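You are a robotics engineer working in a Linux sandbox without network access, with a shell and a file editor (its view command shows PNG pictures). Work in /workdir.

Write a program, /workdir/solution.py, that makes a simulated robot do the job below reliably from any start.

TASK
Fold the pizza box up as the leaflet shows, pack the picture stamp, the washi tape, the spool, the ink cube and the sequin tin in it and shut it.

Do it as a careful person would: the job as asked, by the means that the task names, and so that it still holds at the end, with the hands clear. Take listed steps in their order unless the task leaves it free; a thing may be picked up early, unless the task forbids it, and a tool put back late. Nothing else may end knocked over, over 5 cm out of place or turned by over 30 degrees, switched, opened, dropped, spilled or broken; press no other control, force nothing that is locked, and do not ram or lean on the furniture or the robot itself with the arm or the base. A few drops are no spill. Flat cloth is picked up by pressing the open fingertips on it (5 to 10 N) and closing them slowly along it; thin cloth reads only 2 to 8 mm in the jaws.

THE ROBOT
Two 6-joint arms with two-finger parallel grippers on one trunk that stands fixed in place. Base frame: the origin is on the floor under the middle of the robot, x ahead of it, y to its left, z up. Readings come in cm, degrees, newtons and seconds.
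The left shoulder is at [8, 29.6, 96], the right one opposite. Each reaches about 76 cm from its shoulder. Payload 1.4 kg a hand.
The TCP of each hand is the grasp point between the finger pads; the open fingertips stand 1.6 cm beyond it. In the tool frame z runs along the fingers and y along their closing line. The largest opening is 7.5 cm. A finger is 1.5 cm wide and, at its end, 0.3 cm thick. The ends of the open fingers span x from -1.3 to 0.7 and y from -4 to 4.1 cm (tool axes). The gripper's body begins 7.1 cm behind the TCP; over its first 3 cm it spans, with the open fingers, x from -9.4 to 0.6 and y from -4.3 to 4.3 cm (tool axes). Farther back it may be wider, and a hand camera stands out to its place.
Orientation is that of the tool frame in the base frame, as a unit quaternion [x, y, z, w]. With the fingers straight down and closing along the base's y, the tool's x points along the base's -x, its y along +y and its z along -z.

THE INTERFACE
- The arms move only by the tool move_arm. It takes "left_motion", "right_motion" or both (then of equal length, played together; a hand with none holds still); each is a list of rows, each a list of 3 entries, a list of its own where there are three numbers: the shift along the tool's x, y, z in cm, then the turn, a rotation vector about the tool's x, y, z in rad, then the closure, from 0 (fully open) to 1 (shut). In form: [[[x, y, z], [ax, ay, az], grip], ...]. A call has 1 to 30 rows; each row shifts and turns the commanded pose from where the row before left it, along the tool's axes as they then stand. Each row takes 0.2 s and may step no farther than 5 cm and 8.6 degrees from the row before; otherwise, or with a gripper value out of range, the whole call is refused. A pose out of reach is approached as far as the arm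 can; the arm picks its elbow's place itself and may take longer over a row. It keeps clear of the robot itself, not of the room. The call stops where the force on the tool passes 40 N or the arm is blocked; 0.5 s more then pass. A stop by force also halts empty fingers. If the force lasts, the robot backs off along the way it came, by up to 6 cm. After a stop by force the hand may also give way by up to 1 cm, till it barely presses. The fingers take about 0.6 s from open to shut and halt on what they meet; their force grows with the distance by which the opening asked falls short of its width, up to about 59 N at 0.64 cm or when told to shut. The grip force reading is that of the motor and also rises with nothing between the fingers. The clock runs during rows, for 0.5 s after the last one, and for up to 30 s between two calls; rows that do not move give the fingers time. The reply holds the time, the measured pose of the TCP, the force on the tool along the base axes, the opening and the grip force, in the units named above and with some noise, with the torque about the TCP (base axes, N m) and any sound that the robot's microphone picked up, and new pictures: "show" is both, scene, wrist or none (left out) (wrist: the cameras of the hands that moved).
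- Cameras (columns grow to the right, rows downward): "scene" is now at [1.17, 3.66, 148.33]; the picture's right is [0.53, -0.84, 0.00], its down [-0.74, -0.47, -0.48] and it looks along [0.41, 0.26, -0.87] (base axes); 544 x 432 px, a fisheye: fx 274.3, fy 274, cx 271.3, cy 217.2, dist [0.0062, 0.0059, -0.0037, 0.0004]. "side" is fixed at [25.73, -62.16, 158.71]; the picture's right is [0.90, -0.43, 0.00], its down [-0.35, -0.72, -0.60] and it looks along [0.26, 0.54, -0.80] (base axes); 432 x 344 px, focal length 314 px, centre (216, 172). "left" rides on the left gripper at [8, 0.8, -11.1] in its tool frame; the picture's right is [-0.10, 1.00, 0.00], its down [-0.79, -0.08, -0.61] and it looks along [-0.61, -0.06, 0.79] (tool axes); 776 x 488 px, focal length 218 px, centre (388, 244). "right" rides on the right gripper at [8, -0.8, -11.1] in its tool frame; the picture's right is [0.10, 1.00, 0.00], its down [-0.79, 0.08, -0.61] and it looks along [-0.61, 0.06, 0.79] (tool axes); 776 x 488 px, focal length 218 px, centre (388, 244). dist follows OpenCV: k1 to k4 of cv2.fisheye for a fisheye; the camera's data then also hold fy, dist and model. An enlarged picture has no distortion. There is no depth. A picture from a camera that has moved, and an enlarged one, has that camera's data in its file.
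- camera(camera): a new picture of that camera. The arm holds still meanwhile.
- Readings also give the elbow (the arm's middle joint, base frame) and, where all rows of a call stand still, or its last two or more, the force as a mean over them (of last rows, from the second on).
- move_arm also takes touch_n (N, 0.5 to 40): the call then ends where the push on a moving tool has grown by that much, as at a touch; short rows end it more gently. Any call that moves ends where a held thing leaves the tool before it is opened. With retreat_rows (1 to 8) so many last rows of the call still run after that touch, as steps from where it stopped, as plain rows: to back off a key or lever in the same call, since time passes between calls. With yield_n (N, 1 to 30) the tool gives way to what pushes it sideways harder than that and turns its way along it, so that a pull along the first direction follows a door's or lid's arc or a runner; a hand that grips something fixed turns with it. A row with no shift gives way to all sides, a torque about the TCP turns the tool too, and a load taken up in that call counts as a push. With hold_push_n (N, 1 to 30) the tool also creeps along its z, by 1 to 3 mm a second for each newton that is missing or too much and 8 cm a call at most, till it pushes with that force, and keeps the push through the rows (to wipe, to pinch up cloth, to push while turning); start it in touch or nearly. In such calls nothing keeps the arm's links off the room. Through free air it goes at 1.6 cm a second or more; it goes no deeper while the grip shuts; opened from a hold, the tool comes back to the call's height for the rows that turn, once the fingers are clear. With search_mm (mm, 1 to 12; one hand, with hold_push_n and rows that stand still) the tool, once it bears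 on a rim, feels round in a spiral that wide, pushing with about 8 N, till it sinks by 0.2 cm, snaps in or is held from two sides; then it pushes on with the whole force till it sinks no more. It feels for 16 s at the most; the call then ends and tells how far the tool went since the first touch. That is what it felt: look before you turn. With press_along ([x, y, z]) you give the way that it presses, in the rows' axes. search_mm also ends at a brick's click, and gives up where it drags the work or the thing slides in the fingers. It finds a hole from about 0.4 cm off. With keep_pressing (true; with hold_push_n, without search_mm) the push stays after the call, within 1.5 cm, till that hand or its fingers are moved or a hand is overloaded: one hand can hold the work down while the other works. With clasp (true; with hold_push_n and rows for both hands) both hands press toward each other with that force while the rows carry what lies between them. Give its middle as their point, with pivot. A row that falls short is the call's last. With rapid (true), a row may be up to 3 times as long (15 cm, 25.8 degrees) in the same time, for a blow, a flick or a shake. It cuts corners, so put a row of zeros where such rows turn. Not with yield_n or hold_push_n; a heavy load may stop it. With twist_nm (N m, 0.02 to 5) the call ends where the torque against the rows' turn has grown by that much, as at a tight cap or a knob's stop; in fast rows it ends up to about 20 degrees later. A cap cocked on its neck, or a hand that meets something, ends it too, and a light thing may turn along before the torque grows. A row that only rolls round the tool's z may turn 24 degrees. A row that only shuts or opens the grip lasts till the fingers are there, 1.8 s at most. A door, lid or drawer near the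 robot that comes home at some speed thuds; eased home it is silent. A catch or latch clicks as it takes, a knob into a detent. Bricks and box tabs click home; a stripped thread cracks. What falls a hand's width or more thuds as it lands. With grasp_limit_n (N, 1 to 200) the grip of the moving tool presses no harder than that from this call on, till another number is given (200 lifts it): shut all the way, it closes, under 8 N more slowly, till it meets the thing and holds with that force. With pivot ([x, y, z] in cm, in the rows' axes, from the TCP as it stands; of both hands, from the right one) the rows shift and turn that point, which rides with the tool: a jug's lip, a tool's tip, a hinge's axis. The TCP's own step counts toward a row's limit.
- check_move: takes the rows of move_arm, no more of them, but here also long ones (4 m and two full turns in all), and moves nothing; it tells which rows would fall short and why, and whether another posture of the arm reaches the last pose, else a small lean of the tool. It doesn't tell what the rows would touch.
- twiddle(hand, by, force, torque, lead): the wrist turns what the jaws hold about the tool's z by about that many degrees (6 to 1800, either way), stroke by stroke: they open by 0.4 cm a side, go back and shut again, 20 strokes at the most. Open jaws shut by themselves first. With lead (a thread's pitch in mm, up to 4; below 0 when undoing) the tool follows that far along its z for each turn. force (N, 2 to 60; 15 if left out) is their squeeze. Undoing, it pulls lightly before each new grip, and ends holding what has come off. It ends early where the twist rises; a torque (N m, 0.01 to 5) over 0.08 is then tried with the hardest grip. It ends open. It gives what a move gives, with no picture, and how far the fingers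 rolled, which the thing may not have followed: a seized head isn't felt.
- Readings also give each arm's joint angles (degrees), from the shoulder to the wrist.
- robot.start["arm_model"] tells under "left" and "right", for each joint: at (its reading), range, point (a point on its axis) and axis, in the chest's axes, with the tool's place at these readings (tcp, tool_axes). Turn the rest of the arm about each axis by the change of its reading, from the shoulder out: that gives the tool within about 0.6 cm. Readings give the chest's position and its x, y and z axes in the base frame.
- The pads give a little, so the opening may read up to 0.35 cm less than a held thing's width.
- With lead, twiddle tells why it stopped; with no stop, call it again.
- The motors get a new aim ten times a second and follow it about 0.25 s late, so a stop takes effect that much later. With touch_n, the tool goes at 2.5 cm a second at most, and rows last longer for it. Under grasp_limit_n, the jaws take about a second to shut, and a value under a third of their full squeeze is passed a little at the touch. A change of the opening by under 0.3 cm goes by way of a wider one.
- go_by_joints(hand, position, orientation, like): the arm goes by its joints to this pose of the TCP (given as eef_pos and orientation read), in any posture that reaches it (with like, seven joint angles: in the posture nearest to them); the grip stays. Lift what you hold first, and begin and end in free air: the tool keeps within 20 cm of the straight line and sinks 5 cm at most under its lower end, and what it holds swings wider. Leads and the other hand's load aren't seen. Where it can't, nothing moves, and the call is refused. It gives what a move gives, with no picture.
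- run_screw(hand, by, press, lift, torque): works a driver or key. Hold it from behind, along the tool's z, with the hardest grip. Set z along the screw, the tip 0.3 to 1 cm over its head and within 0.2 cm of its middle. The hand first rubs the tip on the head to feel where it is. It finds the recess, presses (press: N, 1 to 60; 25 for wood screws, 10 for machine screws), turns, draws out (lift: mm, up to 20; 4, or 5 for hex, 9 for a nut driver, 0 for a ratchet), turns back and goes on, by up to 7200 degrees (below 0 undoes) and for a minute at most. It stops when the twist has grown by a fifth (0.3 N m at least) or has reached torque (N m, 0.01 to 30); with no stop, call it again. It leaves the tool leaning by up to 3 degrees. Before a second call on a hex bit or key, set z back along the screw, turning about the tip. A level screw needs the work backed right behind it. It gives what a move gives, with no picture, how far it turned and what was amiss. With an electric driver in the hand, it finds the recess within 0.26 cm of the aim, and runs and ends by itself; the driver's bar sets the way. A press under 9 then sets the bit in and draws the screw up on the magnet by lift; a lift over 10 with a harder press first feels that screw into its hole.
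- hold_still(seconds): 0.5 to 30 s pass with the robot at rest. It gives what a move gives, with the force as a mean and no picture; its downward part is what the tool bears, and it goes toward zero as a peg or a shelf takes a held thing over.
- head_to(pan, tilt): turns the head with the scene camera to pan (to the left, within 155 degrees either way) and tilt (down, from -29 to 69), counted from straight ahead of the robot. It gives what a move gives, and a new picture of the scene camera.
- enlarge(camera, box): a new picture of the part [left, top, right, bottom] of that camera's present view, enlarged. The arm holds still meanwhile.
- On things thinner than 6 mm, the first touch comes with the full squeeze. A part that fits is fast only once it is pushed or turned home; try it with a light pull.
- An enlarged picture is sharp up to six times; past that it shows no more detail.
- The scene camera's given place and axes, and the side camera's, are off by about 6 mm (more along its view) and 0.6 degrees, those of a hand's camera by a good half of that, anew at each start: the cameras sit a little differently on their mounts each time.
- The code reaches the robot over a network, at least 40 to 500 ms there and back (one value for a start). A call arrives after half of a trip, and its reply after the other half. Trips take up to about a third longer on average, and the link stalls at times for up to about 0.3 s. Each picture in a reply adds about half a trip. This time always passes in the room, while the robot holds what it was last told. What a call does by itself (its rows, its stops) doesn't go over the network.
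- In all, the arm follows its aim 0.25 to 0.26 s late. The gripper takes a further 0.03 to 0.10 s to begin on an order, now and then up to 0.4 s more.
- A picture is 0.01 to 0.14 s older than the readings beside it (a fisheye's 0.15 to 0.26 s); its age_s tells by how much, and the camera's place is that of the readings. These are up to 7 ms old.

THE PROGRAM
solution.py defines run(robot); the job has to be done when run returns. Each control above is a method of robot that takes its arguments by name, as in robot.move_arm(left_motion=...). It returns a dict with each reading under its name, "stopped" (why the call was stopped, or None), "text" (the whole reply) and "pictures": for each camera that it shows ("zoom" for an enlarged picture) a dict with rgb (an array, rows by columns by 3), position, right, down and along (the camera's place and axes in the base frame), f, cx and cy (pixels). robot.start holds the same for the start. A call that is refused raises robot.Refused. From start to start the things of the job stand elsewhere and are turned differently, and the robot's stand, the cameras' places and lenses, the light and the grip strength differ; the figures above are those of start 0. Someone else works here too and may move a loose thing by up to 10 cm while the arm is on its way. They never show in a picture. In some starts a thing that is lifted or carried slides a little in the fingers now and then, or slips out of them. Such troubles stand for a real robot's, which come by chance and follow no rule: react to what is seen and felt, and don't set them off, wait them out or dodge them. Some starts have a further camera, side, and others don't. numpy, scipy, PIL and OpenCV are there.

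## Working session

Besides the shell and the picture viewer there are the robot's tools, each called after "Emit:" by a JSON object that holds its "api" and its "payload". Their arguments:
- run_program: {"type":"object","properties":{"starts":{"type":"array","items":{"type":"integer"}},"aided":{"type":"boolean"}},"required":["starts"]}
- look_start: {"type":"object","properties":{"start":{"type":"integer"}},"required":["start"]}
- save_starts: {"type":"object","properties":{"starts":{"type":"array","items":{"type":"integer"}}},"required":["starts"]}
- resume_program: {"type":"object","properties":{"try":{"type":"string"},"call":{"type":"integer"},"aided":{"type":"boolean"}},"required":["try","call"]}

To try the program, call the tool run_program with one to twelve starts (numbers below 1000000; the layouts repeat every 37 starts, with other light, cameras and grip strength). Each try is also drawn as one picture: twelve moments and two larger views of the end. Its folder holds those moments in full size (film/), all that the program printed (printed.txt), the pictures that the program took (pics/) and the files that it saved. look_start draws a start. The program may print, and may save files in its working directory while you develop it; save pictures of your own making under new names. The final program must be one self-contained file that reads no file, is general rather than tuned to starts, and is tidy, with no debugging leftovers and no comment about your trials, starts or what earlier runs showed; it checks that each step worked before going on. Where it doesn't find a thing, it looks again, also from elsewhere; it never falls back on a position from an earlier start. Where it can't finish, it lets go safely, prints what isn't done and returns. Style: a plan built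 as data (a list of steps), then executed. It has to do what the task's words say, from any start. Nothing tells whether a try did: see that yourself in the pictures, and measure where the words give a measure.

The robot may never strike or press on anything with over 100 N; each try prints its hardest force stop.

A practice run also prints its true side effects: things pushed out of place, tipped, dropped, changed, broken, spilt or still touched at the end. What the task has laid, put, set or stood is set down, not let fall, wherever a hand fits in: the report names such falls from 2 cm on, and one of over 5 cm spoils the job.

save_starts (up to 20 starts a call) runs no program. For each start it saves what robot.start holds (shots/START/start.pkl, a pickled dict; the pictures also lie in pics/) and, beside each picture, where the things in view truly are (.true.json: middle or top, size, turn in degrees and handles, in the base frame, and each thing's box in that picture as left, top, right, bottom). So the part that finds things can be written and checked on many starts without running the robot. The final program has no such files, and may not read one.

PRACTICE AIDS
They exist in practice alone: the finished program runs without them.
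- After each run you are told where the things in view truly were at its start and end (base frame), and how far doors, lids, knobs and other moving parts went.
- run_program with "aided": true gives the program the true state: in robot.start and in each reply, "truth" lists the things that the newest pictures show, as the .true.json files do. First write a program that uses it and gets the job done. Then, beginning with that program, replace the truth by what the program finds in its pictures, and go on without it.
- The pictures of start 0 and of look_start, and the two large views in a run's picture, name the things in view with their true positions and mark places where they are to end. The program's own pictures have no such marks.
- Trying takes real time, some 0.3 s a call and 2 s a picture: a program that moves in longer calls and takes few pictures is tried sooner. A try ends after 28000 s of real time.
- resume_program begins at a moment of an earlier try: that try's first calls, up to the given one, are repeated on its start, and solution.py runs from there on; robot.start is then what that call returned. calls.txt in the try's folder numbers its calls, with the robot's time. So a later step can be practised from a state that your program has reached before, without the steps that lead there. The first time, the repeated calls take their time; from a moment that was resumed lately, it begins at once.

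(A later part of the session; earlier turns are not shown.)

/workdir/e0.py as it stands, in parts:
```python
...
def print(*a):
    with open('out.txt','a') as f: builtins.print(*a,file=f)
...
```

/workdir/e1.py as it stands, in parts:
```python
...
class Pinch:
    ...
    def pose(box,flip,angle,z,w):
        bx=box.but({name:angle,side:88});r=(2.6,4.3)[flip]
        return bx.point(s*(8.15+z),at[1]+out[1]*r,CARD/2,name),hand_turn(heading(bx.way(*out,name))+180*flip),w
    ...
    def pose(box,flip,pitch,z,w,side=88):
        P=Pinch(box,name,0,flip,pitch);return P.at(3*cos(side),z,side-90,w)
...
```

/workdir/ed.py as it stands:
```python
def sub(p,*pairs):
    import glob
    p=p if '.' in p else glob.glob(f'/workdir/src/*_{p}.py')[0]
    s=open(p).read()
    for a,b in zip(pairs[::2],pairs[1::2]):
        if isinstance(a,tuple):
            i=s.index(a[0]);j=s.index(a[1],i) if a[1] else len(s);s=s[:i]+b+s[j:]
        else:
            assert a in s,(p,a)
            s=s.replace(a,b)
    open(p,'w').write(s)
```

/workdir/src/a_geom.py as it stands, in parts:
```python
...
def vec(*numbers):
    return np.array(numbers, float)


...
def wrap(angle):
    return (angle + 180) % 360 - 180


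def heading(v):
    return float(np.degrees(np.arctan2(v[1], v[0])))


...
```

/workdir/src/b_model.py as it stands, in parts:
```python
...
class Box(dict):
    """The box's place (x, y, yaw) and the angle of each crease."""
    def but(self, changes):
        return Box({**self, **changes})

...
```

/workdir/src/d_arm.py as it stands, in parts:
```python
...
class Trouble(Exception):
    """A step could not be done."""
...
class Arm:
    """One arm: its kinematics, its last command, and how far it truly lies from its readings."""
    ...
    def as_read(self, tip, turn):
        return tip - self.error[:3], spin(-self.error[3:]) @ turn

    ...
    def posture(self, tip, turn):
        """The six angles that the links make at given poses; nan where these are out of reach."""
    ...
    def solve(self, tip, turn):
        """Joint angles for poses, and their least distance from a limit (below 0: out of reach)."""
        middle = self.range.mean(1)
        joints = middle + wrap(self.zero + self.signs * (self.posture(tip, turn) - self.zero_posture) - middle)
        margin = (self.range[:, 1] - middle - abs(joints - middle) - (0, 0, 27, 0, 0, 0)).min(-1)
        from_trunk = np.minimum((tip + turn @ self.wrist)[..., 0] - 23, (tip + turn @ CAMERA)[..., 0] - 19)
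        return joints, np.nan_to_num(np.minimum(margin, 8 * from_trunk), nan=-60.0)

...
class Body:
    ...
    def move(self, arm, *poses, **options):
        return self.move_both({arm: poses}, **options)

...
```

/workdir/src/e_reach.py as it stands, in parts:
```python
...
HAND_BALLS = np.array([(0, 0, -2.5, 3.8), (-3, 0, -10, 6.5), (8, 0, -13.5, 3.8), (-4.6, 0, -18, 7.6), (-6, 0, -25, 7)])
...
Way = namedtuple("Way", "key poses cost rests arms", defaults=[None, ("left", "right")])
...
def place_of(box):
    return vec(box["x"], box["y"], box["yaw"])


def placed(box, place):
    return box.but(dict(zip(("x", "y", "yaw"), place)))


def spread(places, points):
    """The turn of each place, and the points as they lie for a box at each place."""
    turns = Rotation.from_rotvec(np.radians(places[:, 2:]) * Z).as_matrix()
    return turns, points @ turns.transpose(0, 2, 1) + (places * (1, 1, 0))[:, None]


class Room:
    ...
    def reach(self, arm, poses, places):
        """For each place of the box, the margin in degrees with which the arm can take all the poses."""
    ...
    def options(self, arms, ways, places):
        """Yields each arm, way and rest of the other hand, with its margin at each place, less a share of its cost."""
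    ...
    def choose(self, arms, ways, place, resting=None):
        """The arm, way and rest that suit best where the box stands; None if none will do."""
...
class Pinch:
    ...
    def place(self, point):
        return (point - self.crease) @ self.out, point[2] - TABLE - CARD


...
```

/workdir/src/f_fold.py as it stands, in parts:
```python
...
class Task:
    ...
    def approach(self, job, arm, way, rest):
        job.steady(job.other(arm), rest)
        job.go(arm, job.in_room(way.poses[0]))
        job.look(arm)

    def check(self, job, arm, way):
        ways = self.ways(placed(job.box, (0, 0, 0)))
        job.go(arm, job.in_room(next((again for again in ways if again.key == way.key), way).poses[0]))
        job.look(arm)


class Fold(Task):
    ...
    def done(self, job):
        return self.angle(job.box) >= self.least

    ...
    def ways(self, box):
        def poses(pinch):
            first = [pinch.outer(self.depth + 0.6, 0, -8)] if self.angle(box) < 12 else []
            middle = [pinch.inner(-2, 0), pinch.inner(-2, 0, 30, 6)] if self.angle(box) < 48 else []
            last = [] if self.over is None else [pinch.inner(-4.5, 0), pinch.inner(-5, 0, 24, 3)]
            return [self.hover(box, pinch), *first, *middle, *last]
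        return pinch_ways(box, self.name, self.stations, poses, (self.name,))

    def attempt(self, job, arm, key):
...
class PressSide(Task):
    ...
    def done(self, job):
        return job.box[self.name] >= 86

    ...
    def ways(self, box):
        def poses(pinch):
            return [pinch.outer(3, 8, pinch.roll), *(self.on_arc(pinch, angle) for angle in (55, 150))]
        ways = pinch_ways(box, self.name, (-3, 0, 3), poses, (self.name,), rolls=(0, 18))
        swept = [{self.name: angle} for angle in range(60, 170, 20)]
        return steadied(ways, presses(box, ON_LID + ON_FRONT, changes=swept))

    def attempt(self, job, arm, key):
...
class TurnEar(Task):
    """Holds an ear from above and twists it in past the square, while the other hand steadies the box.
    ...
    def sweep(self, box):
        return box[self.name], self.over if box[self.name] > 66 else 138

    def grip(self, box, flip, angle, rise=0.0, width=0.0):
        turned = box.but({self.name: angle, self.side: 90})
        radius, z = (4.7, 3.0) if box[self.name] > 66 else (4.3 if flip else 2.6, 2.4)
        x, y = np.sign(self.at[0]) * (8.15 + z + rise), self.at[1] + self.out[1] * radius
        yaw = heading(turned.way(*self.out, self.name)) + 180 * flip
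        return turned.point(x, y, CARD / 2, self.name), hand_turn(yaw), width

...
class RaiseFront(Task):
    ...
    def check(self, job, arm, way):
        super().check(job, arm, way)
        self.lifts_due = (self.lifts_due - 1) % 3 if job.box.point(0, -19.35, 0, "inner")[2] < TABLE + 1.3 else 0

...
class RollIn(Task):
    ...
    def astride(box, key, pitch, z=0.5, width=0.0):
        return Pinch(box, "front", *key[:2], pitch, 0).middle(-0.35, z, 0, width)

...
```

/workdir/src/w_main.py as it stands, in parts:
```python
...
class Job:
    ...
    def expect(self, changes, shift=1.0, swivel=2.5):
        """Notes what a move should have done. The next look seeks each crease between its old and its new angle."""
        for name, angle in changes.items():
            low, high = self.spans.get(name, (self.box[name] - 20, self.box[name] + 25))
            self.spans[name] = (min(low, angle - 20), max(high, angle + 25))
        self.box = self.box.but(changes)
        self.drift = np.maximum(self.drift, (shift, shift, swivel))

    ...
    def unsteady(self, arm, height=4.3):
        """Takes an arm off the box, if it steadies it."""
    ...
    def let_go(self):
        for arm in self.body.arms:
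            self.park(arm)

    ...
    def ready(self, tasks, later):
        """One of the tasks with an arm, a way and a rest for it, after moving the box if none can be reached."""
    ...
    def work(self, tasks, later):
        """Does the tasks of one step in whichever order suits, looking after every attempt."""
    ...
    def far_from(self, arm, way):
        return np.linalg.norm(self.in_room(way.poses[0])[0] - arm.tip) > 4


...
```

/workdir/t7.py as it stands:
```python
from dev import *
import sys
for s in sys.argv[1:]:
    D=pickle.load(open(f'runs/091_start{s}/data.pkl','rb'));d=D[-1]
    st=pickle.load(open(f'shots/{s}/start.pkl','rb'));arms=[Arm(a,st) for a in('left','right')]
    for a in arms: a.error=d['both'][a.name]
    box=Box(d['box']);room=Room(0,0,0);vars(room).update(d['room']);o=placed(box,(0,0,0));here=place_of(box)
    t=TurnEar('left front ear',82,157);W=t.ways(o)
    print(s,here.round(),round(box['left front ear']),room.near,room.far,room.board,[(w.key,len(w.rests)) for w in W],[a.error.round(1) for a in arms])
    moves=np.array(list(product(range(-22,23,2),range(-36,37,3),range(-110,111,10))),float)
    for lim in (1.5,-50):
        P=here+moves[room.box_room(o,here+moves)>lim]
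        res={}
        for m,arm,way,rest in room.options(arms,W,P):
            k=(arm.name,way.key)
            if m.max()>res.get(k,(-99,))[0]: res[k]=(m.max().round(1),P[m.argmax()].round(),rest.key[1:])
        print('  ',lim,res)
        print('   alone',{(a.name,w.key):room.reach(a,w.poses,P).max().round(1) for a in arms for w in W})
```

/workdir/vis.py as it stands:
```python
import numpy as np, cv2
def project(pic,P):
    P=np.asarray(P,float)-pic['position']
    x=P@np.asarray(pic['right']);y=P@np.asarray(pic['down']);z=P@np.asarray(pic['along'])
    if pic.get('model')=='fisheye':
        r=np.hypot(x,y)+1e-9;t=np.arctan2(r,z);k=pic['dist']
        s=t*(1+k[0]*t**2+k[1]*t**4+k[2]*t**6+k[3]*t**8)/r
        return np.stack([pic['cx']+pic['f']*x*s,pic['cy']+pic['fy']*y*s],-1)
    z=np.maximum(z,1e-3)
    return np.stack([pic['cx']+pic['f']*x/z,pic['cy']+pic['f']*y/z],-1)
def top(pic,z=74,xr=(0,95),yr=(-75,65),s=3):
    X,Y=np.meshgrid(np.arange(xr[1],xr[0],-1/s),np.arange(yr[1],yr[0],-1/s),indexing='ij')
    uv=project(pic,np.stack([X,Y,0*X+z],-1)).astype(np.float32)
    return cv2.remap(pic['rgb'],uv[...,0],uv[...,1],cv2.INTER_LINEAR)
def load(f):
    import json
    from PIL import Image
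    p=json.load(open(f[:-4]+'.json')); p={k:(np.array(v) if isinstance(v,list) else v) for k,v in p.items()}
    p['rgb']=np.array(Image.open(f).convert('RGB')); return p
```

```bash
cd /workdir && grep -n "other arm" runs/091_*/out.txt | cut -c1-260 | head; cat src/g_pack.py src/h_lid.py; cat e0.py
```

```text
# Packing.


def rim(good, foot, yaw):
    """Points around the top of a thing."""
    length, width, height = good.size
    ways = np.array([toward(angle) for angle in range(0, 360, 15)])
    if good.symmetry:
        ways /= abs(ways).max(1, keepdims=True)
    return foot + (ways * (length / 2, width / 2, 0)) @ spin(-Z * yaw) + height * Z


class Pack(Task):
    """Picks a thing up from above, carries it over the wall and sets it down at its place in the box."""

    attempts = 7

    def __init__(self, good):
        self.good, self.name = good, good.name
        self.job, self.packed = None, False

    def prepare(self, job):
        self.job = job
        self.seek()

    def done(self, job):
        return self.packed

    def spot(self, pic, near, reach):
        found = find_good(pic, self.good, near, reach, self.job.ground)
        if found:
            self.job.goods[self.name] = found
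        return found

    def seek(self):
        """Finds the thing with the head camera: where it was, on the board, in the box or between the two."""
        job = self.job
        board, box = vec(*job.room.board[:2], TABLE), job.box.point(0, 0)
        for near in (*job.goods.get(self.name, ())[:1], board, box, (board + box) / 2):
            if self.spot(job.close_up(near), near, 22):
                return
        arm = job.body.left
        for near in (board, box):
            job.go(arm, arm.pointing(near))
            if self.spot(job.picture(arm), near, 22):
                return
        raise Trouble(f"the {self.name} is not to be seen")

    def width(self, yaw):
        return self.good.size[yaw % 180 == 90]

    @staticmethod
    def grip(foot, yaw, lean, width, rise=0.0):
        tip = foot + toward(yaw) * (sin(lean) - 0.5) + Z * (0.35 + 0.6 * sin(lean) + rise)
        return tip, hand_turn(yaw, lean, yaw), width

    def pick_turn(self, arm, key):
        """The hand's best yaw and lean to take the thing so that it can be set down in a way; None if there are none."""
        job = self.job
        foot, lies = job.goods[self.name]
        others = [rim(good, *job.goods[good.name]) for good in GOODS if good is not self.good]
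        points, options = np.vstack([raised_edges(job.box), *others]), []
        for yaw, tilt in product(lies + key[0] - 90 + np.arange(0, 360, min(180, self.good.symmetry) or 15), (0, 6, 12)):
            poses = [self.grip(foot, yaw, min(43, key[1] + tilt), self.width(key[0]) + 1.5, rise) for rise in (0, 7.5)]
            margin = min(arm.solve(*arm.as_read(*pose[:2]))[1] for pose in poses)
            if margin > 0:
                cost = 0.05 * abs(wrap(yaw - arm.bearing(foot))) + 0.7 * tilt + 2 * clashes(points, poses[0])
                options.append((min(margin, 8) - cost, yaw, min(43, key[1] + tilt)))
        return max(options)[1:] if options else None

    def ways(self, box):
        others = [rim(good, box.point(*good.slot, CARD), 90) for good in GOODS if good is not self.good]
        points, slot, ways = np.vstack([raised_edges(box), *others]), box.point(*self.good.slot, CARD), []
        for key in product(range(0, 360, 90 if self.good.symmetry else 30), (5, 18, 26, 32)):
            poses = [self.grip(slot, *key, self.width(key[0]) + 0.9, rise) for rise in (8, 4, 0)]
            if not any(clashes(points, pose) for pose in poses):
                arms = [arm.name for arm in self.job.body.arms if self.pick_turn(arm, key)]
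                ways.append(Way(key, poses, 0.2 * abs(key[1] - 18) + 3 * abs(cos(key[0])), None, arms))
        return ways

    def approach(self, job, arm, way, rest):
        job.park(job.other(arm))

    def pick(self, arm, key):
        """Follows the thing until it lies still under the hand, and lifts it. Tells whether it is held."""
        job, move = self.job, self.job.body.move
        for _ in range(5):
            foot, turn = job.goods[self.name][0], self.pick_turn(arm, key)
            if not turn:
                return False
            job.go(arm, self.grip(foot, *turn, WIDEST, 7))
            if not self.spot(job.picture(arm), foot, 14):
                self.seek()
            elif np.linalg.norm(job.goods[self.name][0] - foot) < 1.5 and self.pick_turn(arm, key):
                break
        else:
            return False
        (foot, lies), (yaw, lean) = job.goods[self.name], turn
        if self.good.symmetry:
            yaw += (lies - yaw + 45) % 90 - 45
        opening = self.width(key[0]) + (1.2 if job.in_box(foot) else 2.4)
        down = move(arm, *(self.grip(foot, yaw, lean, opening, rise) for rise in (4, 0, 0)), pace=1)
        if down:
            move(arm, *[self.grip(foot, yaw, lean, 0)] * 8, grasp_limit_n=16)
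        held = down and self.holds(arm, key)
        move(arm, *(self.grip(foot, yaw, lean, 0 if held else opening, rise) for rise in (0, 0, 0, 7.5)), pace=1.5)
        return held

    def holds(self, arm, key):
        return abs(arm.width - self.width(key[0]) + 0.1) < 0.5

    def attempt(self, job, arm, key):
        def at_slot(width, rise):
            return self.grip(job.box.point(*self.good.slot, CARD), job.box["yaw"] + key[0], key[1], width, rise)

        if not (self.pick(arm, key) and self.holds(arm, key)):
            return
        job.go(arm, at_slot(0, 8))
        job.expect({}, 0.5, 1)
        job.look(arm)
        job.go(arm, at_slot(0, 7))
        if self.holds(arm, key):
            move, opening = job.body.move, arm.width + 1
            move(arm, at_slot(0, 1), at_slot(0, 0.4), *[at_slot(0, -0.05)] * 3, pace=1)
            move(arm, *[at_slot(opening, -0.05)] * 5, at_slot(opening, 8), pace=1.2)
            job.goods[self.name] = (job.box.point(*self.good.slot, CARD), job.box["yaw"] + 90)

    def check(self, job, arm, way):
        for aside in (0, 50, -50):
            job.go(arm, arm.pointing(job.goods[self.name][0], aside))
            if job.in_box(job.goods[self.name][0]):
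                job.look(arm)
            if self.spot(job.picture(arm), job.goods[self.name][0], 10):
                break
        else:
            self.seek()
        self.packed = np.linalg.norm(job.box.local(job.goods[self.name][0])[:2] - self.good.slot) < 1.3


# The lid.


def swung(box, swing):
    """The box with its lid swung up from the table by this angle, shared out as the two creases take it."""
    lid = np.interp(swing, (12, 50, 100, 190), (0, 10, 10, 100))
    return box.but({"back": swing - lid, "lid": lid})


def swing_of(box):
    return box["back"] + box["lid"]


class LiftLid(Task):
    """Lifts the lid and the back wall off the table by a wing, which pivots between the fingertips."""

    name = "back wall"
    HIGHEST = 54

    def done(self, job):
        return swing_of(job.box) > 8

    def grip(self, box, key, swing, z=0.0, width=0.0):
        hand, flip, pitch = key
        tip = swung(box, swing).point(7.69 if hand == "right" else -7.69, 25, 2.6, "lid")
        return tip + Z * z, Pinch(box, f"{hand} wing", 0, flip, pitch, 0).upright, width

    def ways(self, box):
        ways, now = [], swing_of(box)
        for key in product(("right", "left"), (1, -1), (0, 12, 25, 35)):
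            poses = [self.grip(box, key, now, 6, WIDEST), *(self.grip(box, key, s) for s in (now, 30, self.HIGHEST))]
            if not clashes(raised_edges(swung(box, self.HIGHEST), f"{key[0]} wing"), poses[-1]):
                ways.append(Way(key, poses, 0.1 * key[2]))
        return steadied(ways, clamps(box, (0, 22, 36)))

    def attempt(self, job, arm, key):
        box, body, now, rest = job.box, job.body, swing_of(job.box), 20
        body.move(arm, self.grip(box, key, now, 4, 3), self.grip(box, key, now, 0, 3), grasp_limit_n=200)
        body.move(arm, *[self.grip(box, key, now)] * 8, grasp_limit_n=9)
        body.move(arm, *(self.grip(box, key, swing) for swing in np.linspace(now, self.HIGHEST, 7)), pace=0.8)
        body.wait(8)
        body.move(arm, *(self.grip(box, key, swing) for swing in np.linspace(self.HIGHEST, rest, 6)), pace=1)
        body.move(arm, *[self.grip(box, key, rest, 0, 2.5)] * 4, self.grip(box, key, rest, 6, 2.5))
        job.expect({"back": rest - 4, "lid": 0})


class ShutLid(Task):
    """Slips the fingers under the lid's end and swings it over, while the other hand holds the front wall.

    Then one finger keeps the lid down and the other backs the box, and the hand at the front tucks the flap in.
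    """

    name = "lid"

    def done(self, job):
        return swing_of(job.box) > 168 and job.box["flap"] > 80

    @staticmethod
    def reaching(box, pinch):
        """The poses that bring the fingers behind the lid, wherever it rests."""
        if swing_of(box) > 55:
            x, z = pinch.place(box.point(0, 26.5, 0, "lid"))
            return [pinch.middle(x + gap, z + gap, -42, 0) for gap in (5, 2, 0.5)]
        x, z = pinch.place(box.point(0, 30.07, 0, "lid"))
        return [pinch.middle(*at, -42, 0) for at in ((x + 2.5, z + 6), (x + 2, max(0.3, z - 6)), (x - 1.5, max(0.3, z - 6)))]

    @staticmethod
    def behind(box, pinch, swing):
        """The pose that has pushed the lid this far."""
        if swing < 62:
            x, z = pinch.place(swung(box, swing).point(0, 30.07, 0, "lid"))
            return pinch.middle(x - 3.5 * cos(62) + 0.3, z - 3.5 * sin(62), -42, 0)
        return pinch.middle(*pinch.place(swung(box, swing).point(0, 26.5, -0.2, "lid")), -42, 0)

    @staticmethod
    def rise(swing):
        """How far above the hinge the rear hand's finger meets the lid."""
        return -5.8 * sin(swing) / cos(swing)

    @staticmethod
    def backing(pinch, rise, gap=-0.6):
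        """The pose with one fingertip on the lid and the other behind the back wall."""
        return pinch.outer(CARD / 2 + gap, 0.5 + rise, -37)

    @staticmethod
    def tucking(box, pinch, swing, flap, gap=0.0):
        x, z = pinch.place(swung(box, swing).but({"flap": flap}).point(0, 32.5, -0.3 - gap, "flap"))
        return pinch.middle(x, z, -35, 0)

    @staticmethod
    def stopping(pinch):
        return pinch.outer(0.15, 4.1, -45, 2.3)

    @staticmethod
    def watching(pinch):
        return pinch.middle(7, 12, -35, WIDEST)

    def ways(self, box):
        def poses(pinch):
            return [*self.reaching(box, pinch)[:2], *(self.behind(box, pinch, swing) for swing in (60, 90)),
                    *(self.backing(pinch, rise) for rise in (11, 0))]

        rests = []
        for rest in clamps(box, (0, 22, 36)):
            if rest.key[:2] == ("front", 0):
                pinch = Pinch(box, *rest.key)
                rests.append(rest._replace(poses=[*rest.poses, self.stopping(pinch), self.watching(pinch),
                                                  self.tucking(box, pinch, 171, 105)]))
        return steadied(pinch_ways(box, "back", (0,), poses, NAMES), rests, 5)

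    def attempt(self, job, arm, key):
        helper, rest = job.other(arm), job.resting[1]
        try:
            self.tuck(job, arm, helper, rest, *self.swing_over(job, arm, key, helper, rest))
        except Stopped:
            job.expect({"back": 20, "lid": 0}, 3, 6)
        tip, turn = arm.true(arm.tip, arm.turn)
        away = Pinch(job.box, "back", *key).out
        job.body.move(arm, *((tip + up * Z + out * away, turn, WIDEST) for up, out in ((1.5, 1), (5, 13))), pace=1)
        job.body.move(helper, self.watching(Pinch(job.box, *rest)), pace=1)
        job.expect({"back": 55, "lid": 55})
        job.expect({"back": 88, "lid": 90, "flap": 90})

    @staticmethod
    def confirm(job, helper, swing, **others):
        """The lid's swing as the front hand sees it."""
        job.expect({"back": 88, "lid": swing - 88, **others})
        if not job.look(helper, stay=True) or abs(swing_of(job.box) - swing) > 16:
            raise Stopped
        return swing_of(job.box)

    def swing_over(self, job, arm, key, helper, rest):
        """Brings the lid down to ajar. Tells the rear hand's crease and rise."""
        box, move = job.box, job.body.move
        back, front = Pinch(box, "back", *key), Pinch(box, *rest)
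        swings = np.linspace(swing_of(box) + 5, max(90, swing_of(box)), 9)
        move(arm, *self.reaching(box, back)[1:], *(self.behind(box, back, swing) for swing in swings), pace=0.9)
        job.resting = None
        move(helper, *(front.outer(0.15, *pose) for pose in ((3.2, 0, 1.3), (3.6, -4, 3.4), (4.1, -32, 3.4))),
             self.stopping(front), pace=0.4)
        move(arm, self.backing(back, 11, 0.5), self.backing(back, 3.4, 0.5), pace=0.6)
        rise = 3.4 + 0.85 * (self.rise(150) - self.rise(self.confirm(job, helper, 143)))
        move(arm, self.backing(back, rise, 0.5), self.backing(back, rise, -1), pace=0.4)
        return back, rise

    def tuck(self, job, arm, helper, rest, back, rise):
        """Pushes the flap in till its edge is seen to clear the front wall, and draws it down behind that."""
        body, front = job.body, Pinch(job.box, *rest)
        body.move(helper, front.outer(4.5, 4.5, -45, 2.3), front.middle(4.5, 10, -35, 0))
        swing = self.confirm(job, helper, 155)
        box, front, sunk = job.box, Pinch(job.box, *rest), self.rise(swing) - rise
        body.move(helper, self.tucking(box, front, swing, box["flap"], 2))
        body.move(helper, *(self.tucking(box, front, swing, flap) for flap in np.linspace(box["flap"], 106, 5)), pace=0.5)
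        tip, turn, _ = self.tucking(box, front, 159, 110)
        body.move_both({arm: [self.backing(back, self.rise(157) - sunk)], helper: [(tip, turn, 0)]}, pace=0.4)
        for _ in range(5):
            self.confirm(job, helper, 160, flap=98)
            x, z = Pinch(job.box, *rest).place(job.box.point(0, 34.25, 0, "flap"))
            if x < -1.1:
                break
            tip = tip - front.out * min(1, 0.9 * (x + 1.5)) + Z * np.clip(6 - z, -1, 1)
            body.move(helper, (tip, turn, 0), pace=0.3)
        else:
            raise Stopped
        tip = tip - Z * (z - 4)
        body.move_both({arm: [self.backing(back, self.rise(167) - sunk)], helper: [(tip, turn, 0)]}, pace=0.4)
        for rise in self.rise(168) - sunk - np.arange(0, 1.5, 0.25):
            if not body.move(arm, self.backing(back, rise)) or arm.force[2] > 8:
                break
        body.move_both({arm: [self.backing(back, rise - 0.3)], helper: [(tip + 2.5 * front.out + 0.3 * Z, turn, 0)]}, pace=0.5)
        body.move(helper, front.middle(2, 9, -35, 0))
        self.confirm(job, helper, 172, flap=95)
        if job.box["flap"] < 80:
            raise Stopped
        body.move(helper, front.middle(-2.8, 9.5, -35, 0), *[front.middle(-2.8, 5.1, -35, 0)] * 8 * PAUSE, pace=0.7)

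    def check(self, job, arm, way):
        job.look(job.other(arm))


class PressRidge(Task):
    """Presses on the front wall, so that its tabs end at the bottom of their slots."""

    name = "front wall"

    def __init__(self):
        self.pressed = False

    def done(self, job):
        if swing_of(job.box) < 155:
            raise Trouble("the lid has sprung open again")
        return self.pressed

    @staticmethod
    def over(box, key, z):
        yaw, lean = key
        return box.point(0, -8.4, z + 0.4 * sin(lean)), hand_turn(box["yaw"] + yaw, lean, box["yaw"] + yaw), WIDEST

    def ways(self, box):
        return [Way(key, [self.over(box, key, z) for z in (12, 5)], 0.2 * key[1]) for key in product((90, -90), (0, 12))]

    def attempt(self, job, arm, key):
        box, body = job.box, job.body
        body.move(arm, self.over(box, key, 8), self.over(box, key, 5.9), pace=1)
        body.bear_down(arm, [self.over(box, key, z) for z in np.arange(5.7, 3.3, -0.3)], -20 * Z)
        body.wait(10)
        body.move(arm, self.over(box, key, 7), pace=0.5)
        self.pressed = True
LOG=[];DATA=[];PICS=[];CALLS=[0];LAST={}
import builtins,traceback
def print(*a):
    with open('out.txt','a') as f: builtins.print(*a,file=f)
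_note=Body.note
def note(s,r):
    _note(s,r);LOG.append(({k:v for k,v in r.items() if k!='pictures'},{a.name:a.command for a in s.arms}))
    if r['stopped'] or 'out of reach' in r['text']: print('  !!',len(LOG),str(r['stopped'])[:60],[l[:80] for l in r['text'].split('\n') if 'out of reach' in l])
    if r.get('heard'): print('  ))',len(LOG),str(r['heard'])[:60])
Body.note=note
def flush():
    pickle.dump(LOG,open('log.pkl','wb'));pickle.dump(DATA,open('data.pkl','wb'));pickle.dump(PICS,open('pics.pkl','wb'))
def jpg(pic): return dict(pic,rgb=cv2.imencode('.jpg',pic['rgb'],[1,97])[1])
def short(s): return s.replace('right ','R').replace('left ','L').replace('front e','fe').replace('back e','be')
def known(T): return {TN.get(n,n):t['now'] for t in T if 'now' in t for n in [t['name'].replace('pizza box','').strip()]}
_glance=Job.glance
def glance(job,arm):
    d=dict(expected=dict(job.box),spans=dict(job.spans),drift=job.drift,tip=arm.tip,turn=arm.turn,before=arm.error,errors=list(arm.errors[-20:]),arm=arm.name,call=len(LOG),width=arm.width,joints=arm.joints,room=dict(vars(job.room)),
           mounts={a.name:a.mount for a in job.body.arms},both={a.name:a.error for a in job.body.arms},resting=job.resting and (job.resting[0].name,*job.resting[1:]),commands={a.name:a.command for a in job.body.arms},clicks=job.body.clicks,goods=dict(job.goods))
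    out=box,e,m=_glance(job,arm);r=job.robot.last;T=r.get('truth',[]);K=known(T)
    DATA.append(dict(d,pic=jpg(arm.view(r['pictures'][arm.name])),box=dict(box),error=e,truth=T,match=m,n=CALLS[0]))
    ch=[k for k in box if abs(wrap(box[k]-LAST.get(k,0)))>(.9 if k in('x','y') else 3)]
    LAST.update({k:box[k] for k in ch})
    bad=[f'{k} {box[k]:.0f}!={K[k]:.0f}' for k in K if abs(box[k]-K[k])>6]
    if ch or bad or m.get('all',0)<.65: print(f" L{len(DATA)-1} c{CALLS[0]}/{len(LOG)} t{job.body.reply['clock']:.0f} {arm.name[0]} m{m.get('all',0):.1f}",short(' '.join([f'{k} {box[k]:.0f}' for k in ch]+bad)))
    return out
Job.glance=glance
_sb=Job.shift_box
def sb(job,arm,way,goal):
    print('shift',arm.name,way.key,place_of(job.box).round(0),goal.round(0));_sb(job,arm,way,goal)
Job.shift_box=sb
class Counted:
    def __init__(s,r): s.r=r;s.start=r.start;s.Refused=r.Refused;patch(r)
    def __getattr__(s,n):
        def call(**k):
            CALLS[0]+=1;s.last=r=getattr(s.r,n)(**k)
            if n in('head_to','enlarge') or n=='camera' and KEEP[0]: PICS.append(dict(n=CALLS[0],call=n,args=k,truth=r.get('truth'),pic=jpg(list(r['pictures'].values())[0])))
            return r
        return call
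KEEP=[0]
_spot=Pack.spot
def spot(s,pic,near,reach):
    f=_spot(s,pic,near,reach);T={t['name']:t for t in s.job.robot.last.get('truth',[])}
    PICS.append(dict(n=CALLS[0],call='spot',good=s.name,near=near,reach=reach,found=f,truth=T,pic=jpg(pic)))
    print(' spot',CALLS[0],s.name,f and f[0].round(1),f and s.name in T and (f[0]-T[s.name]['centre'])[:2].round(1));return f
Pack.spot=spot
def resumed(robot,d):
    job=Job(robot);job.box=Box(d['box']);job.room=Room(0,0,0);vars(job.room).update(d['room']);job.drift=(.3,.3,1);job.body.clicks=d['clicks'];job.goods=d['goods']
    for a in job.body.arms: a.mount=np.array(d['mounts'][a.name]);a.error=np.array(d['both'][a.name]);a.errors=[a.error]*3;a.command=tuple(map(np.array,d['commands'][a.name]))
    if d['resting']: job.resting=(getattr(job.body,d['resting'][0]),d['resting'][1],tuple(map(np.array,d['resting'][2])))
    CALLS[0]=d['n'];return job
def steps(job,first,last=99):
    plan=make_plan()
    for t in plan[6][1]: t.job=job
    for i in range(first,min(last,len(plan))):
        job.work(plan[i][1],[t for _,l in plan[i+1:i+2] for t in l]);print('done',plan[i][0])
_run=run
def run(robot):
    try: main(Counted(robot))
    except Trouble as t: print('TROUBLE',t)
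    except Exception: print(traceback.format_exc()[-900:])
    finally: flush()
```

```bash
cd /workdir && tail -12 runs/091_start2/out.txt | cut -c1-220; python3 - <<'E'
import pickle
L=pickle.load(open('runs/091_start2/log.pkl','rb'))
for i,(r,c) in enumerate(L):
    if 'other arm' in r['text']: print(i,r['stopped'],[l for l in r['text'].split('\n') if 'other arm' in l])
E
cat sim.py
```

```text
 L24 c152/113 t348 r m0.8 Lside 35
 L25 c164/124 t377 r m0.9 x 42 Lside 69
done: stand the sides up
 L28 c181/138 t427 r m0.9 y -7 Rside 88 Rfear -14 Rbear -16
 L29 c186/142 t439 l m1.0 x 43
 L31 c197/151 t479 r m0.9 y -8 Lside 90 Lfear -13 Lbear -16
done: crease the sides
 L33 c205/157 t502 r m0.9 x 42 Lbear 77
 L34 c211/162 t522 r m0.9 Lbear 91
  !! 168 None ['right hand out of reach, approached as far as the arm can: row 16 (row 16: the a']
  !! 169 None ['right hand out of reach, approached as far as the arm can: row 2 (row 2: the arm']
stopped, as the right arm could not get to its place; not done: turn the ears in, raise the front wall, roll the inner wall into its slots, stand the wings and the flap up, pack the goods, raise the back wall, shut the l
167 None ['right hand out of reach, approached as far as the arm can: row 16 (row 16: the arm would meet the other arm; short by 1.6 cm and 7.0 degrees)']
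168 None ['right hand out of reach, approached as far as the arm can: row 2 (row 2: the arm would meet the other arm; short by 0.9 cm and 4.0 degrees)']
from dev import *
import dev,sys
from multiprocessing import Pool
cv2.setNumThreads(1)
G=vars(dev)
exec(open('src/x_dbg.py').read(),G);exec(open('e0.py').read(),G)
exec('def tboard'+open('e0_old.py').read().split('def tboard')[1].split('def calib')[0])
NEAR=[33,33,28,18,28,38,23,33,23,33,33,18,28,28,23,28,33,33,28,28,18,23,28,33,23,33,28,23,18,28,23,23,23,23,18,18,28]
SV=pickle.load(open('runs/033_start14/survey.pkl','rb'))
class Fake:
    class Refused(Exception): pass
    def __init__(s,n):
        s.start=pickle.load(open(f'shots/{n}/start.pkl','rb'));s.start['truth']=list(truth(n).values())
        s.arms={a:Arm(a,s.start) for a in('left','right')};s.r=dict(s.start,stopped=None,text='');s.clock=0;s.bad=0;s.held=0
    def move_arm(s,**k):
        json.dumps(k);r=s.r=dict(s.r)
        for n,a in s.arms.items():
            rows=k.get(n+'_motion')
            if not rows: continue
            p=np.array(r[n+'_eef_pos']);R=Rotation.from_quat(r[n+'_orientation']).as_matrix();worst=99
            for sh,tu,g in rows:
                assert np.linalg.norm(sh)<=5.0 and np.degrees(np.linalg.norm(tu))<=8.6,(sh,tu)
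                p=p+R@sh;R=R@spin(np.degrees(tu));j,m=a.solve(p+R@TIP,R)
                if m<worst: worst=m;w=(p.round(0),j.round(0))
            if worst<-14 and V: print('   margin',n,worst.round(0),*w)
            s.bad+=worst<-14
            r[n+'_eef_pos']=p;r[n+'_orientation']=Rotation.from_matrix(R).as_quat();r[n+'_width']=max(7.5*(1-g),s.held)
            if m>-50: r[n+'_joint angles']=np.insert(j,2,0)
        s.clock+=.2*len(rows or [0]*len(k.get('left_motion',[])))+.8
        return r
    def hold_still(s,seconds): return s.r
    def camera(s,camera): return dict(s.r,pictures={camera:s.start['pictures'][camera]})
    def head_to(s,**k): json.dumps(k);return dict(s.r,pictures={'scene':SV['scene']})
    def enlarge(s,**k): json.dumps(k);return dict(s.r,pictures={'zoom':SV['zoom']})
SMOKE=sys.argv[1:]==['smoke']
def look(job,arm,stay=0): job.robot.r.clock+=.5
_look=Job.look;Job.look=look
_seat=RollIn.seat
def seat(s,body,*a): body.clicks=2;_seat(s,body,*a)
RollIn.seat=seat
_at=Pack.attempt
def at(s,job,arm,key):
    if V: print(s.name,arm.name,key)
    job.robot.r.held=s.width(key[0]);_at(s,job,arm,key);job.robot.r.held=0
Pack.attempt=at
V=len(sys.argv)==2;G['print']=print
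Body.note=G['_note']
def one(n):
    out=[];t=time.time();T=truth(n)
    if not V: G['print']=lambda *a:out.append(' '.join(map(str,a)))
    def survey(job):
        job.box=truebox(n);job.room=Room(NEAR[n]+.5,NEAR[n]+35.5,tboard(T))
        for a in job.body.arms: a.mount=np.zeros(3)
    def spot(s,*a):
        b=s.job.room.board;q,dy={'picture stamp':((-3.4,0),6),'washi tape':((-3.7,9.2),0),'spool':((3.8,4.5),0),'ink cube':((3.9,-5),-9),'sequin tin':((-3.4,-9.3),0)}[s.name]
        return s.job.goods.setdefault(s.name,(spin(Z*b[2])@vec(*q,0)+vec(*b[:2],BOARD_TOP),b[2]+dy))
    Job.survey=survey;Pack.spot=spot
    f=Fake(n);G['_run'](G['Counted'](f))
    print(n,f'cpu {time.time()-t:.0f} clock {f.clock:.0f} bad {f.bad}',''.join('|' if o[:4]=='done' else o[6]+('p' if 'press' in o else 'c') if o[:5]=='shift' else '' if o[:4]=='room' else ' '+o[11:50] for o in out),flush=True)
if SMOKE:
    G['find_mount']=lambda *a:np.zeros(3)
    job=Job(G['Counted'](Fake(14)));job.survey()
    for g in GOODS: Pack(g).prepare(job)
    job.body.right.read(job.robot.start);_look(job,job.body.right);_look(job,job.body.right)
elif __name__=='__main__': Pool(2).map(one,list(map(int,sys.argv[1:])) or range(37),1)
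```

```bash
cd /workdir && cat > p.py <<'E'
from ed import sub
sub('arm','''    def raised(self, pose, height):''','''    def forearm(self, tip, turn):
        """Three points along the forearm at given poses."""
        bearing, rise, elbow = np.exp(1j * np.radians(np.moveaxis(self.posture(tip, turn), -1, 0)[:3, ..., None]))
        shoulder, upper, fore, _ = self.links
        side = shoulder + rise * (abs(upper) + abs(fore) * elbow * vec(0.33, 0.66, 1))
        return self.pivots[0] + np.stack([side.real * bearing.real, side.real * bearing.imag, side.imag], -1)

    def raised(self, pose, height):''',
'''class Stopped(Exception):''','''class Blocked(Trouble):
    """An arm could not get to its place."""


class Stopped(Exception):''')
sub('reach','''class Room:''','''def carried(places, poses):
    """The tips and turns of the poses for a box at each place."""
    spins, tips = spread(places, np.array([pose[0] for pose in poses]))
    return tips, spins[:, None] @ np.array([pose[1] for pose in poses])


def forearm_gap(places, poses_by_arm):
    """For each place of the box, the least gap between either forearm and the other arm."""
    balls = []
    for arm, poses in poses_by_arm.items():
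        tips, turns = carried(places, poses)
        hand = tips[..., None, :] + HAND_BALLS[2:, :3] @ turns.swapaxes(-1, -2)
        balls.append(np.concatenate([arm.forearm(tips, turns), hand], -2))
    radii = np.r_[5, 5, 5, HAND_BALLS[2:, 3]]
    gaps = np.linalg.norm(balls[0][..., None, :] - balls[1][..., None, :, :], axis=-1) - radii[:, None] - radii
    gaps[..., 3:, 3:] = np.inf
    return np.nan_to_num(gaps.min((1, 2, 3)))


class Room:''',
'''        self.near, self.far, self.board = near, far, board
''','''        self.near, self.far, self.board = near, far, board
        self.barred = set()
''',
'''        spins, at = spread(places, tips)
        margin = arm.solve(*arm.as_read(at, spins[:, None] @ turns))[1].min(1)''','''        at, turned = carried(places, poses)
        margin = arm.solve(*arm.as_read(at, turned))[1].min(1)''',
('    def options(self','    def choose('),'''    def options(self, arms, ways, places, to_beat=0.0):
        """Yields each arm, way and rest of the other hand, with its margin at each place, less a share of its cost."""
        known = {}
        for (arm, other), way in product((arms, arms[::-1]), ways):
            if arm.name not in way.arms:
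                continue
            margin = self.reach(arm, way.poses, places) - way.cost / 3
            if way.rests is None and (arm, way.key, None) not in self.barred:
                yield margin, arm, way, None
            for rest in way.rests if way.rests and (margin > 0).any() else ():
                if (other, rest.key) not in known:
                    known[other, rest.key] = self.reach(other, rest.poses, places) - rest.cost / 3
                between = heading(way.poses[0][0] - rest.poses[0][0]) + places[:, 2]
                uncrossed = (95 - abs(wrap(between - heading(arm.pivots[0] - other.pivots[0])))) / 3
                both = np.min([margin, known[other, rest.key], uncrossed], 0)
                good = both > np.maximum(0, to_beat)
                if good.any() and (arm, way.key, rest.key) not in self.barred:
                    gap = forearm_gap(places[good], {arm: way.poses, other: rest.poses[1:2]})
                    both[good] = np.minimum(both[good], 3 * (gap - 3))
                    yield both, arm, way, rest

    def best_reach(self, arms, ways, places):
        best = np.full(len(places), -60.0)
        for margin, *_ in self.options(arms, ways, places, best):
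            np.maximum(best, margin, out=best)
        return best

''')
sub('main','raise Trouble(f"the {arm.name} arm could not get','raise Blocked(f"the {arm.name} arm could not get',
('    def work(self','    def far_from'),'''    def work(self, tasks, later):
        """Does the tasks of one step in whichever order suits. A way that turns out to be blocked is given up."""
        tasks = list(tasks)
        while tasks:
            task, arm, way, rest = self.ready(tasks, later)
            others = [other for other in tasks if other is not task]
            try:
                self.finish(task, arm, way, rest, others or later)
                tasks, self.room.barred = others, set()
            except Blocked:
                if len(self.room.barred) > 8:
                    raise
                self.room.barred.add(self.taken)
                self.let_go()
                self.expect({})

    def take(self, task, arm, way, rest):
        self.taken = arm, way.key, rest and rest.key
        task.approach(self, arm, way, rest)

    def finish(self, task, arm, way, rest, later):
        """Attempts a task until it is seen to be done."""
        self.take(task, arm, way, rest)
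        for _ in range(task.attempts):
            if task.done(self):
                return
            _, arm, way, rest = self.ready([task], later)
            if (arm, way.key, rest and rest.key) != self.taken or self.far_from(arm, way) or rest and not self.resting:
                self.take(task, arm, way, rest)
            stops = self.body.stops
            task.attempt(self, arm, way.key)
            if self.body.stops > stops:
                self.unsteady(self.other(arm))
            task.check(self, arm, way)
        if not task.done(self):
            raise Trouble(f"the {task.name} did not come right in {task.attempts} attempts")

''','self.box = self.room = self.resting = None','self.box = self.room = self.resting = self.taken = None')
E
python3 p.py; python3 t7.py 0 9 10 2>&1 | cut -c1-330; python3 sim.py smoke; python3 sim.py 0 9 10 2
```

```text
0 [ 43. -16. 182.] -23 33.5 68.5 [ 51.5  18.  117. ] [(0, 209), (1, 206)] [array([-0. , -0.5,  0.4, -1.8, -2. ,  0.1]), array([-0.3,  0.5,  0. ,  1.7,  0.1,  0.8])]
   1.5 {('right', 1): (np.float64(4.4), array([ 47., -31., 192.]), (5.8, -18, 150, 43))}
   alone {('left', 0): np.float64(-60.0), ('left', 1): np.float64(-3.3), ('right', 0): np.float64(-39.1), ('right', 1): np.float64(24.8)}
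   -50 {('left', 1): (np.float64(28.1), array([ 37.,  17., 212.]), (4, 18, 240, 36)), ('right', 0): (np.float64(9.3), array([ 27., -16.,  82.]), (5.8, -18, 180, 43)), ('right', 1): (np.float64(7.7), array([ 41., -43., 182.]), (5.8, -18, 150, 43))}
   alone {('left', 0): np.float64(-5.1), ('left', 1): np.float64(34.7), ('right', 0): np.float64(35.6), ('right', 1): np.float64(37.6)}
9 [ 44. -29. 188.] -14 33.0 68.0 [ 48.5  21.5 156. ] [(0, 209), (1, 206)] [array([-0.1,  0.4,  0.1, -1. , -1.9, -2.3]), array([-0.1,  0. ,  0.1, -3.9,  2. ,  0.2])]
   1.5 {('right', 1): (np.float64(6.4), array([ 50., -32., 178.]), (5.8, -18, 120, 43))}
   alone {('left', 0): np.float64(-44.4), ('left', 1): np.float64(0.3), ('right', 0): np.float64(-39.8), ('right', 1): np.float64(34.7)}
   -50 {('left', 0): (np.float64(8.9), array([ 48.,  -5., 298.]), (5.8, -18, 150, 43)), ('left', 1): (np.float64(22.8), array([ 32.,  -8., 178.]), (-4, 27, 210, 0)), ('right', 0): (np.float64(8.8), array([ 24.,   7., 118.]), (5.8, -18, 150, 43)), ('right', 1): (np.float64(12.6), array([ 32., -47., 158.]), (5.8, -18, 150, 43))}
   alone {('left', 0): np.float64(8.9), ('left', 1): np.float64(26.4), ('right', 0): np.float64(37.1), ('right', 1): np.float64(41.7)}
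10 [ 43. -29. 194.] -14 34.0 69.0 [ 54.    7.5 102. ] [(0, 209), (1, 206)] [array([-0.5, -0.2,  0.2, -2.3,  0.6,  4.9]), array([-0.1, -0.1,  0.2, -0.5,  1.5, -0.9])]
   1.5 {('right', 1): (np.float64(7.0), array([ 41., -32., 184.]), (5.8, -18, 120, 43))}
   alone {('left', 0): np.float64(-60.0), ('left', 1): np.float64(-60.0), ('right', 0): np.float64(-40.1), ('right', 1): np.float64(39.1)}
   -50 {('left', 0): (np.float64(8.7), array([ 47.,  -5., 304.]), (5.8, -18, 150, 43)), ('left', 1): (np.float64(20.4), array([ 33.,   1., 194.]), (4, 27, 240, 0)), ('right', 0): (np.float64(9.1), array([ 25.,   4., 114.]), (5.8, -18, 180, 43)), ('right', 1): (np.float64(13.6), array([ 35., -47., 164.]), (5.8, -18, 150, 43))}
   alone {('left', 0): np.float64(10.2), ('left', 1): np.float64(21.1), ('right', 0): np.float64(26.7), ('right', 1): np.float64(40.5)}
 spot 19 ink cube [29.8 32.5 74.8] [0.4 0.3]
 spot 21 spool [29.2 23.2 74.8] [0.6 0.5]
 spot 23 washi tape [36.1 17.8 74.8] [0.6 0.4]
 spot 25 sequin tin [37.7 36.3 74.8] [0.6 0.6]
 spot 27 picture stamp [36.9 26.9 74.8] [0.7 0.4]
 L0 c28/0 t0 r m0.9 x 44 y -10 yaw 153
9 cpu 33 clock 981 bad 1 ||rc|rc|||||rc||
0 cpu 36 clock 997 bad 0 ||rc|rc|||rc||rc||
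10 cpu 12 clock 380 bad 0 rc||  the right front ear cannot be reached;
2 cpu 41 clock 968 bad 0 ||lc|||lc|||||
```

```bash
cd /workdir && cat > t9.py <<'E'
from dev import *
import sys
for s in sys.argv[1:]:
    D=pickle.load(open(f'runs/091_start{s}/data.pkl','rb'));d=D[-1]
    st=pickle.load(open(f'shots/{s}/start.pkl','rb'));arms=[Arm(a,st) for a in('left','right')]
    box=Box(d['box']);room=Room(0,0,0);vars(room).update(d['room']);o=placed(box,(0,0,0));here=place_of(box)
    print(arms[0].range.tolist())
    for nm in ('left front ear','right front ear'):
      o=o.but({nm:-16})
      t=TurnEar(nm,82,157);W=t.ways(o)
      for a in arms:
        for w in W:
            j,m=a.solve(*carried(here[None],w.poses));print(s,nm,a.name,w.key,j[0,[1,3,5]].round().tolist(),m[0].round())
E
python3 t9.py 0; python3 sim.py 10 | tail
```

```text
[[-148.0, 173.0], [-88.0, 118.0], [2.0, 175.0], [-88.0, 88.0], [2.0, 178.0], [-118.0, 118.0]]
0 left front ear left 0 [[33.0, 83.0, nan, nan, 90.0, 109.0], [41.0, 69.0, 42.0, 69.0, 90.0, -166.0], [46.0, 84.0, nan, nan, 90.0, -84.0]] [-60. -60. -32. -48. -60. -60.]
0 left front ear left 1 [[39.0, 84.0, nan, nan, 90.0, -65.0], [39.0, 84.0, nan, nan, 90.0, 12.0], [39.0, 84.0, nan, nan, 90.0, 89.0]] [-60. -60. -60. -60. -60. -60.]
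0 left front ear right 0 [[32.0, 83.0, nan, nan, 90.0, -44.0], [34.0, 55.0, 70.0, 55.0, 90.0, -119.0], [23.0, 49.0, 81.0, 50.0, 90.0, 153.0]] [-60. -60.  13.  -1. -44. -35.]
0 left front ear right 1 [[27.0, 66.0, 49.0, 65.0, 90.0, 131.0], [27.0, 66.0, 48.0, 66.0, 90.0, 54.0], [27.0, 66.0, 48.0, 66.0, 90.0, -23.0]] [-13. -13.  20.  19.  19.  19.]
0 right front ear left 0 [[49.0, 42.0, 94.0, 44.0, 90.0, 157.0], [44.0, 59.0, 62.0, 59.0, 90.0, 75.0], [51.0, 83.0, nan, nan, 90.0, 5.0]] [-39. -39.   4.  29.   2. -60.]
0 right front ear left 1 [[52.0, 56.0, 68.0, 56.0, 90.0, -20.0], [52.0, 56.0, 68.0, 56.0, 90.0, -97.0], [52.0, 55.0, 69.0, 56.0, 90.0, -174.0]] [ 23.  32.  32.  21. -17. -56.]
0 right front ear right 0 [[47.0, 40.0, 98.0, 42.0, 90.0, -61.0], [37.0, 47.0, 84.0, 49.0, 90.0, 6.0], [27.0, 37.0, 103.0, 40.0, 90.0, 73.0]] [37. 46. 41. 39. 42. 45.]
0 right front ear right 1 [[38.0, 34.0, 108.0, 38.0, 90.0, 110.0], [38.0, 34.0, 108.0, 38.0, 90.0, -173.0], [38.0, 34.0, 108.0, 38.0, 90.0, -96.0]] [  8.   8. -30. -55. -17.  22.]
shift right ('right side', 0, -1, 0, 0) [ 51. -29. 172.] [ 45. -26. 172.]
done: stand the sides up
done: crease the sides
stopped, as the right front ear cannot be reached; not done: turn the ears in, raise the front wall, roll the inner wall into its slots, stand the wings and the flap up, pack the goods, raise the back wall, shut the lid, press the tabs home
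10 cpu 12 clock 380 bad 0 
```

```bash
cd /workdir && cat > p.py <<'E'
from ed import sub
sub('fold','''        return box[self.name], self.over if box[self.name] > 66 else 138
''','''        return max(box[self.name], 6), self.over if box[self.name] > 66 else 138
''',
'''    def ways(self, box):
        angles = np.linspace(*self.sweep(box), 5)
        ways = [Way(flip, [self.grip(box, flip, angles[0], 5, 4), *(self.grip(box, flip, a) for a in angles)], 2 * flip)
''','''    def astride(self, box, flip, rise):
        """The open hand at the ear as it stands, turned for the start of the sweep."""
        return self.grip(box, flip, box[self.name], rise)[0], self.grip(box, flip, self.sweep(box)[0])[1], 4.4

    def ways(self, box):
        angles = np.linspace(*self.sweep(box), 5)
        ways = [Way(flip, [self.astride(box, flip, 5), *(self.grip(box, flip, angle) for angle in angles)], 2 * flip)
''',
'''        move(arm, *(self.grip(box, flip, start, *how) for how in ((5, 4), (0, 4), (0, 0))), grasp_limit_n=200)
''','''        move(arm, self.astride(box, flip, 5), self.astride(box, flip, 0), self.grip(box, flip, start, 0, 4),
             self.grip(box, flip, start), grasp_limit_n=200)
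''')
sub('reach','''        moves, margins = moves[margins.max(0) > 3], margins[:, margins.max(0) > 3]
''','''        suited = margins.max(0) > np.clip(margins.max(initial=0) - 2, 0.5, 3)
        moves, margins = moves[suited], margins[:, suited]
''')
E
python3 p.py; python3 t7.py 0 9 10 2>&1 | grep 1.5 | cut -c1-330; (time python3 sim.py > simall.txt) 2>&1 | grep real; sort -n simall.txt
```

```text
0 [ 43. -16. 182.] -23 33.5 68.5 [ 51.5  18.  117. ] [(0, 208), (1, 207)] [array([-0. , -0.5,  0.4, -1.8, -2. ,  0.1]), array([-0.3,  0.5,  0. ,  1.7,  0.1,  0.8])]
   1.5 {('right', 1): (np.float64(11.1), array([ 41., -31., 172.]), (5.8, -18, 120, 43))}
9 [ 44. -29. 188.] -14 33.0 68.0 [ 48.5  21.5 156. ] [(0, 208), (1, 207)] [array([-0.1,  0.4,  0.1, -1. , -1.9, -2.3]), array([-0.1,  0. ,  0.1, -3.9,  2. ,  0.2])]
   1.5 {('right', 1): (np.float64(12.3), array([ 42., -29., 168.]), (5.8, -18, 120, 43))}
   alone {('left', 0): np.float64(-45.2), ('left', 1): np.float64(0.3), ('right', 0): np.float64(-42.8), ('right', 1): np.float64(41.5)}
   alone {('left', 0): np.float64(24.5), ('left', 1): np.float64(24.2), ('right', 0): np.float64(35.3), ('right', 1): np.float64(41.5)}
10 [ 43. -29. 194.] -14 34.0 69.0 [ 54.    7.5 102. ] [(0, 208), (1, 207)] [array([-0.5, -0.2,  0.2, -2.3,  0.6,  4.9]), array([-0.1, -0.1,  0.2, -0.5,  1.5, -0.9])]
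   1.5 {('right', 1): (np.float64(13.6), array([ 45., -32., 164.]), (5.8, -18, 180, 43))}
   -50 {('left', 0): (np.float64(11.5), array([ 47.,   4., 304.]), (5.8, -18, 150, 43)), ('left', 1): (np.float64(20.4), array([ 33.,   1., 194.]), (4, 27, 240, 0)), ('right', 0): (np.float64(9.5), array([ 25.,   4., 114.]), (5.8, -18, 150, 43)), ('right', 1): (np.float64(17.4), array([ 29., -44., 144.]), (5.8, -18, 150, 43))}
Still running in the background as job /tmp/bash_jobs.1000/aa3e83ba70c0 (pid 12220).
```

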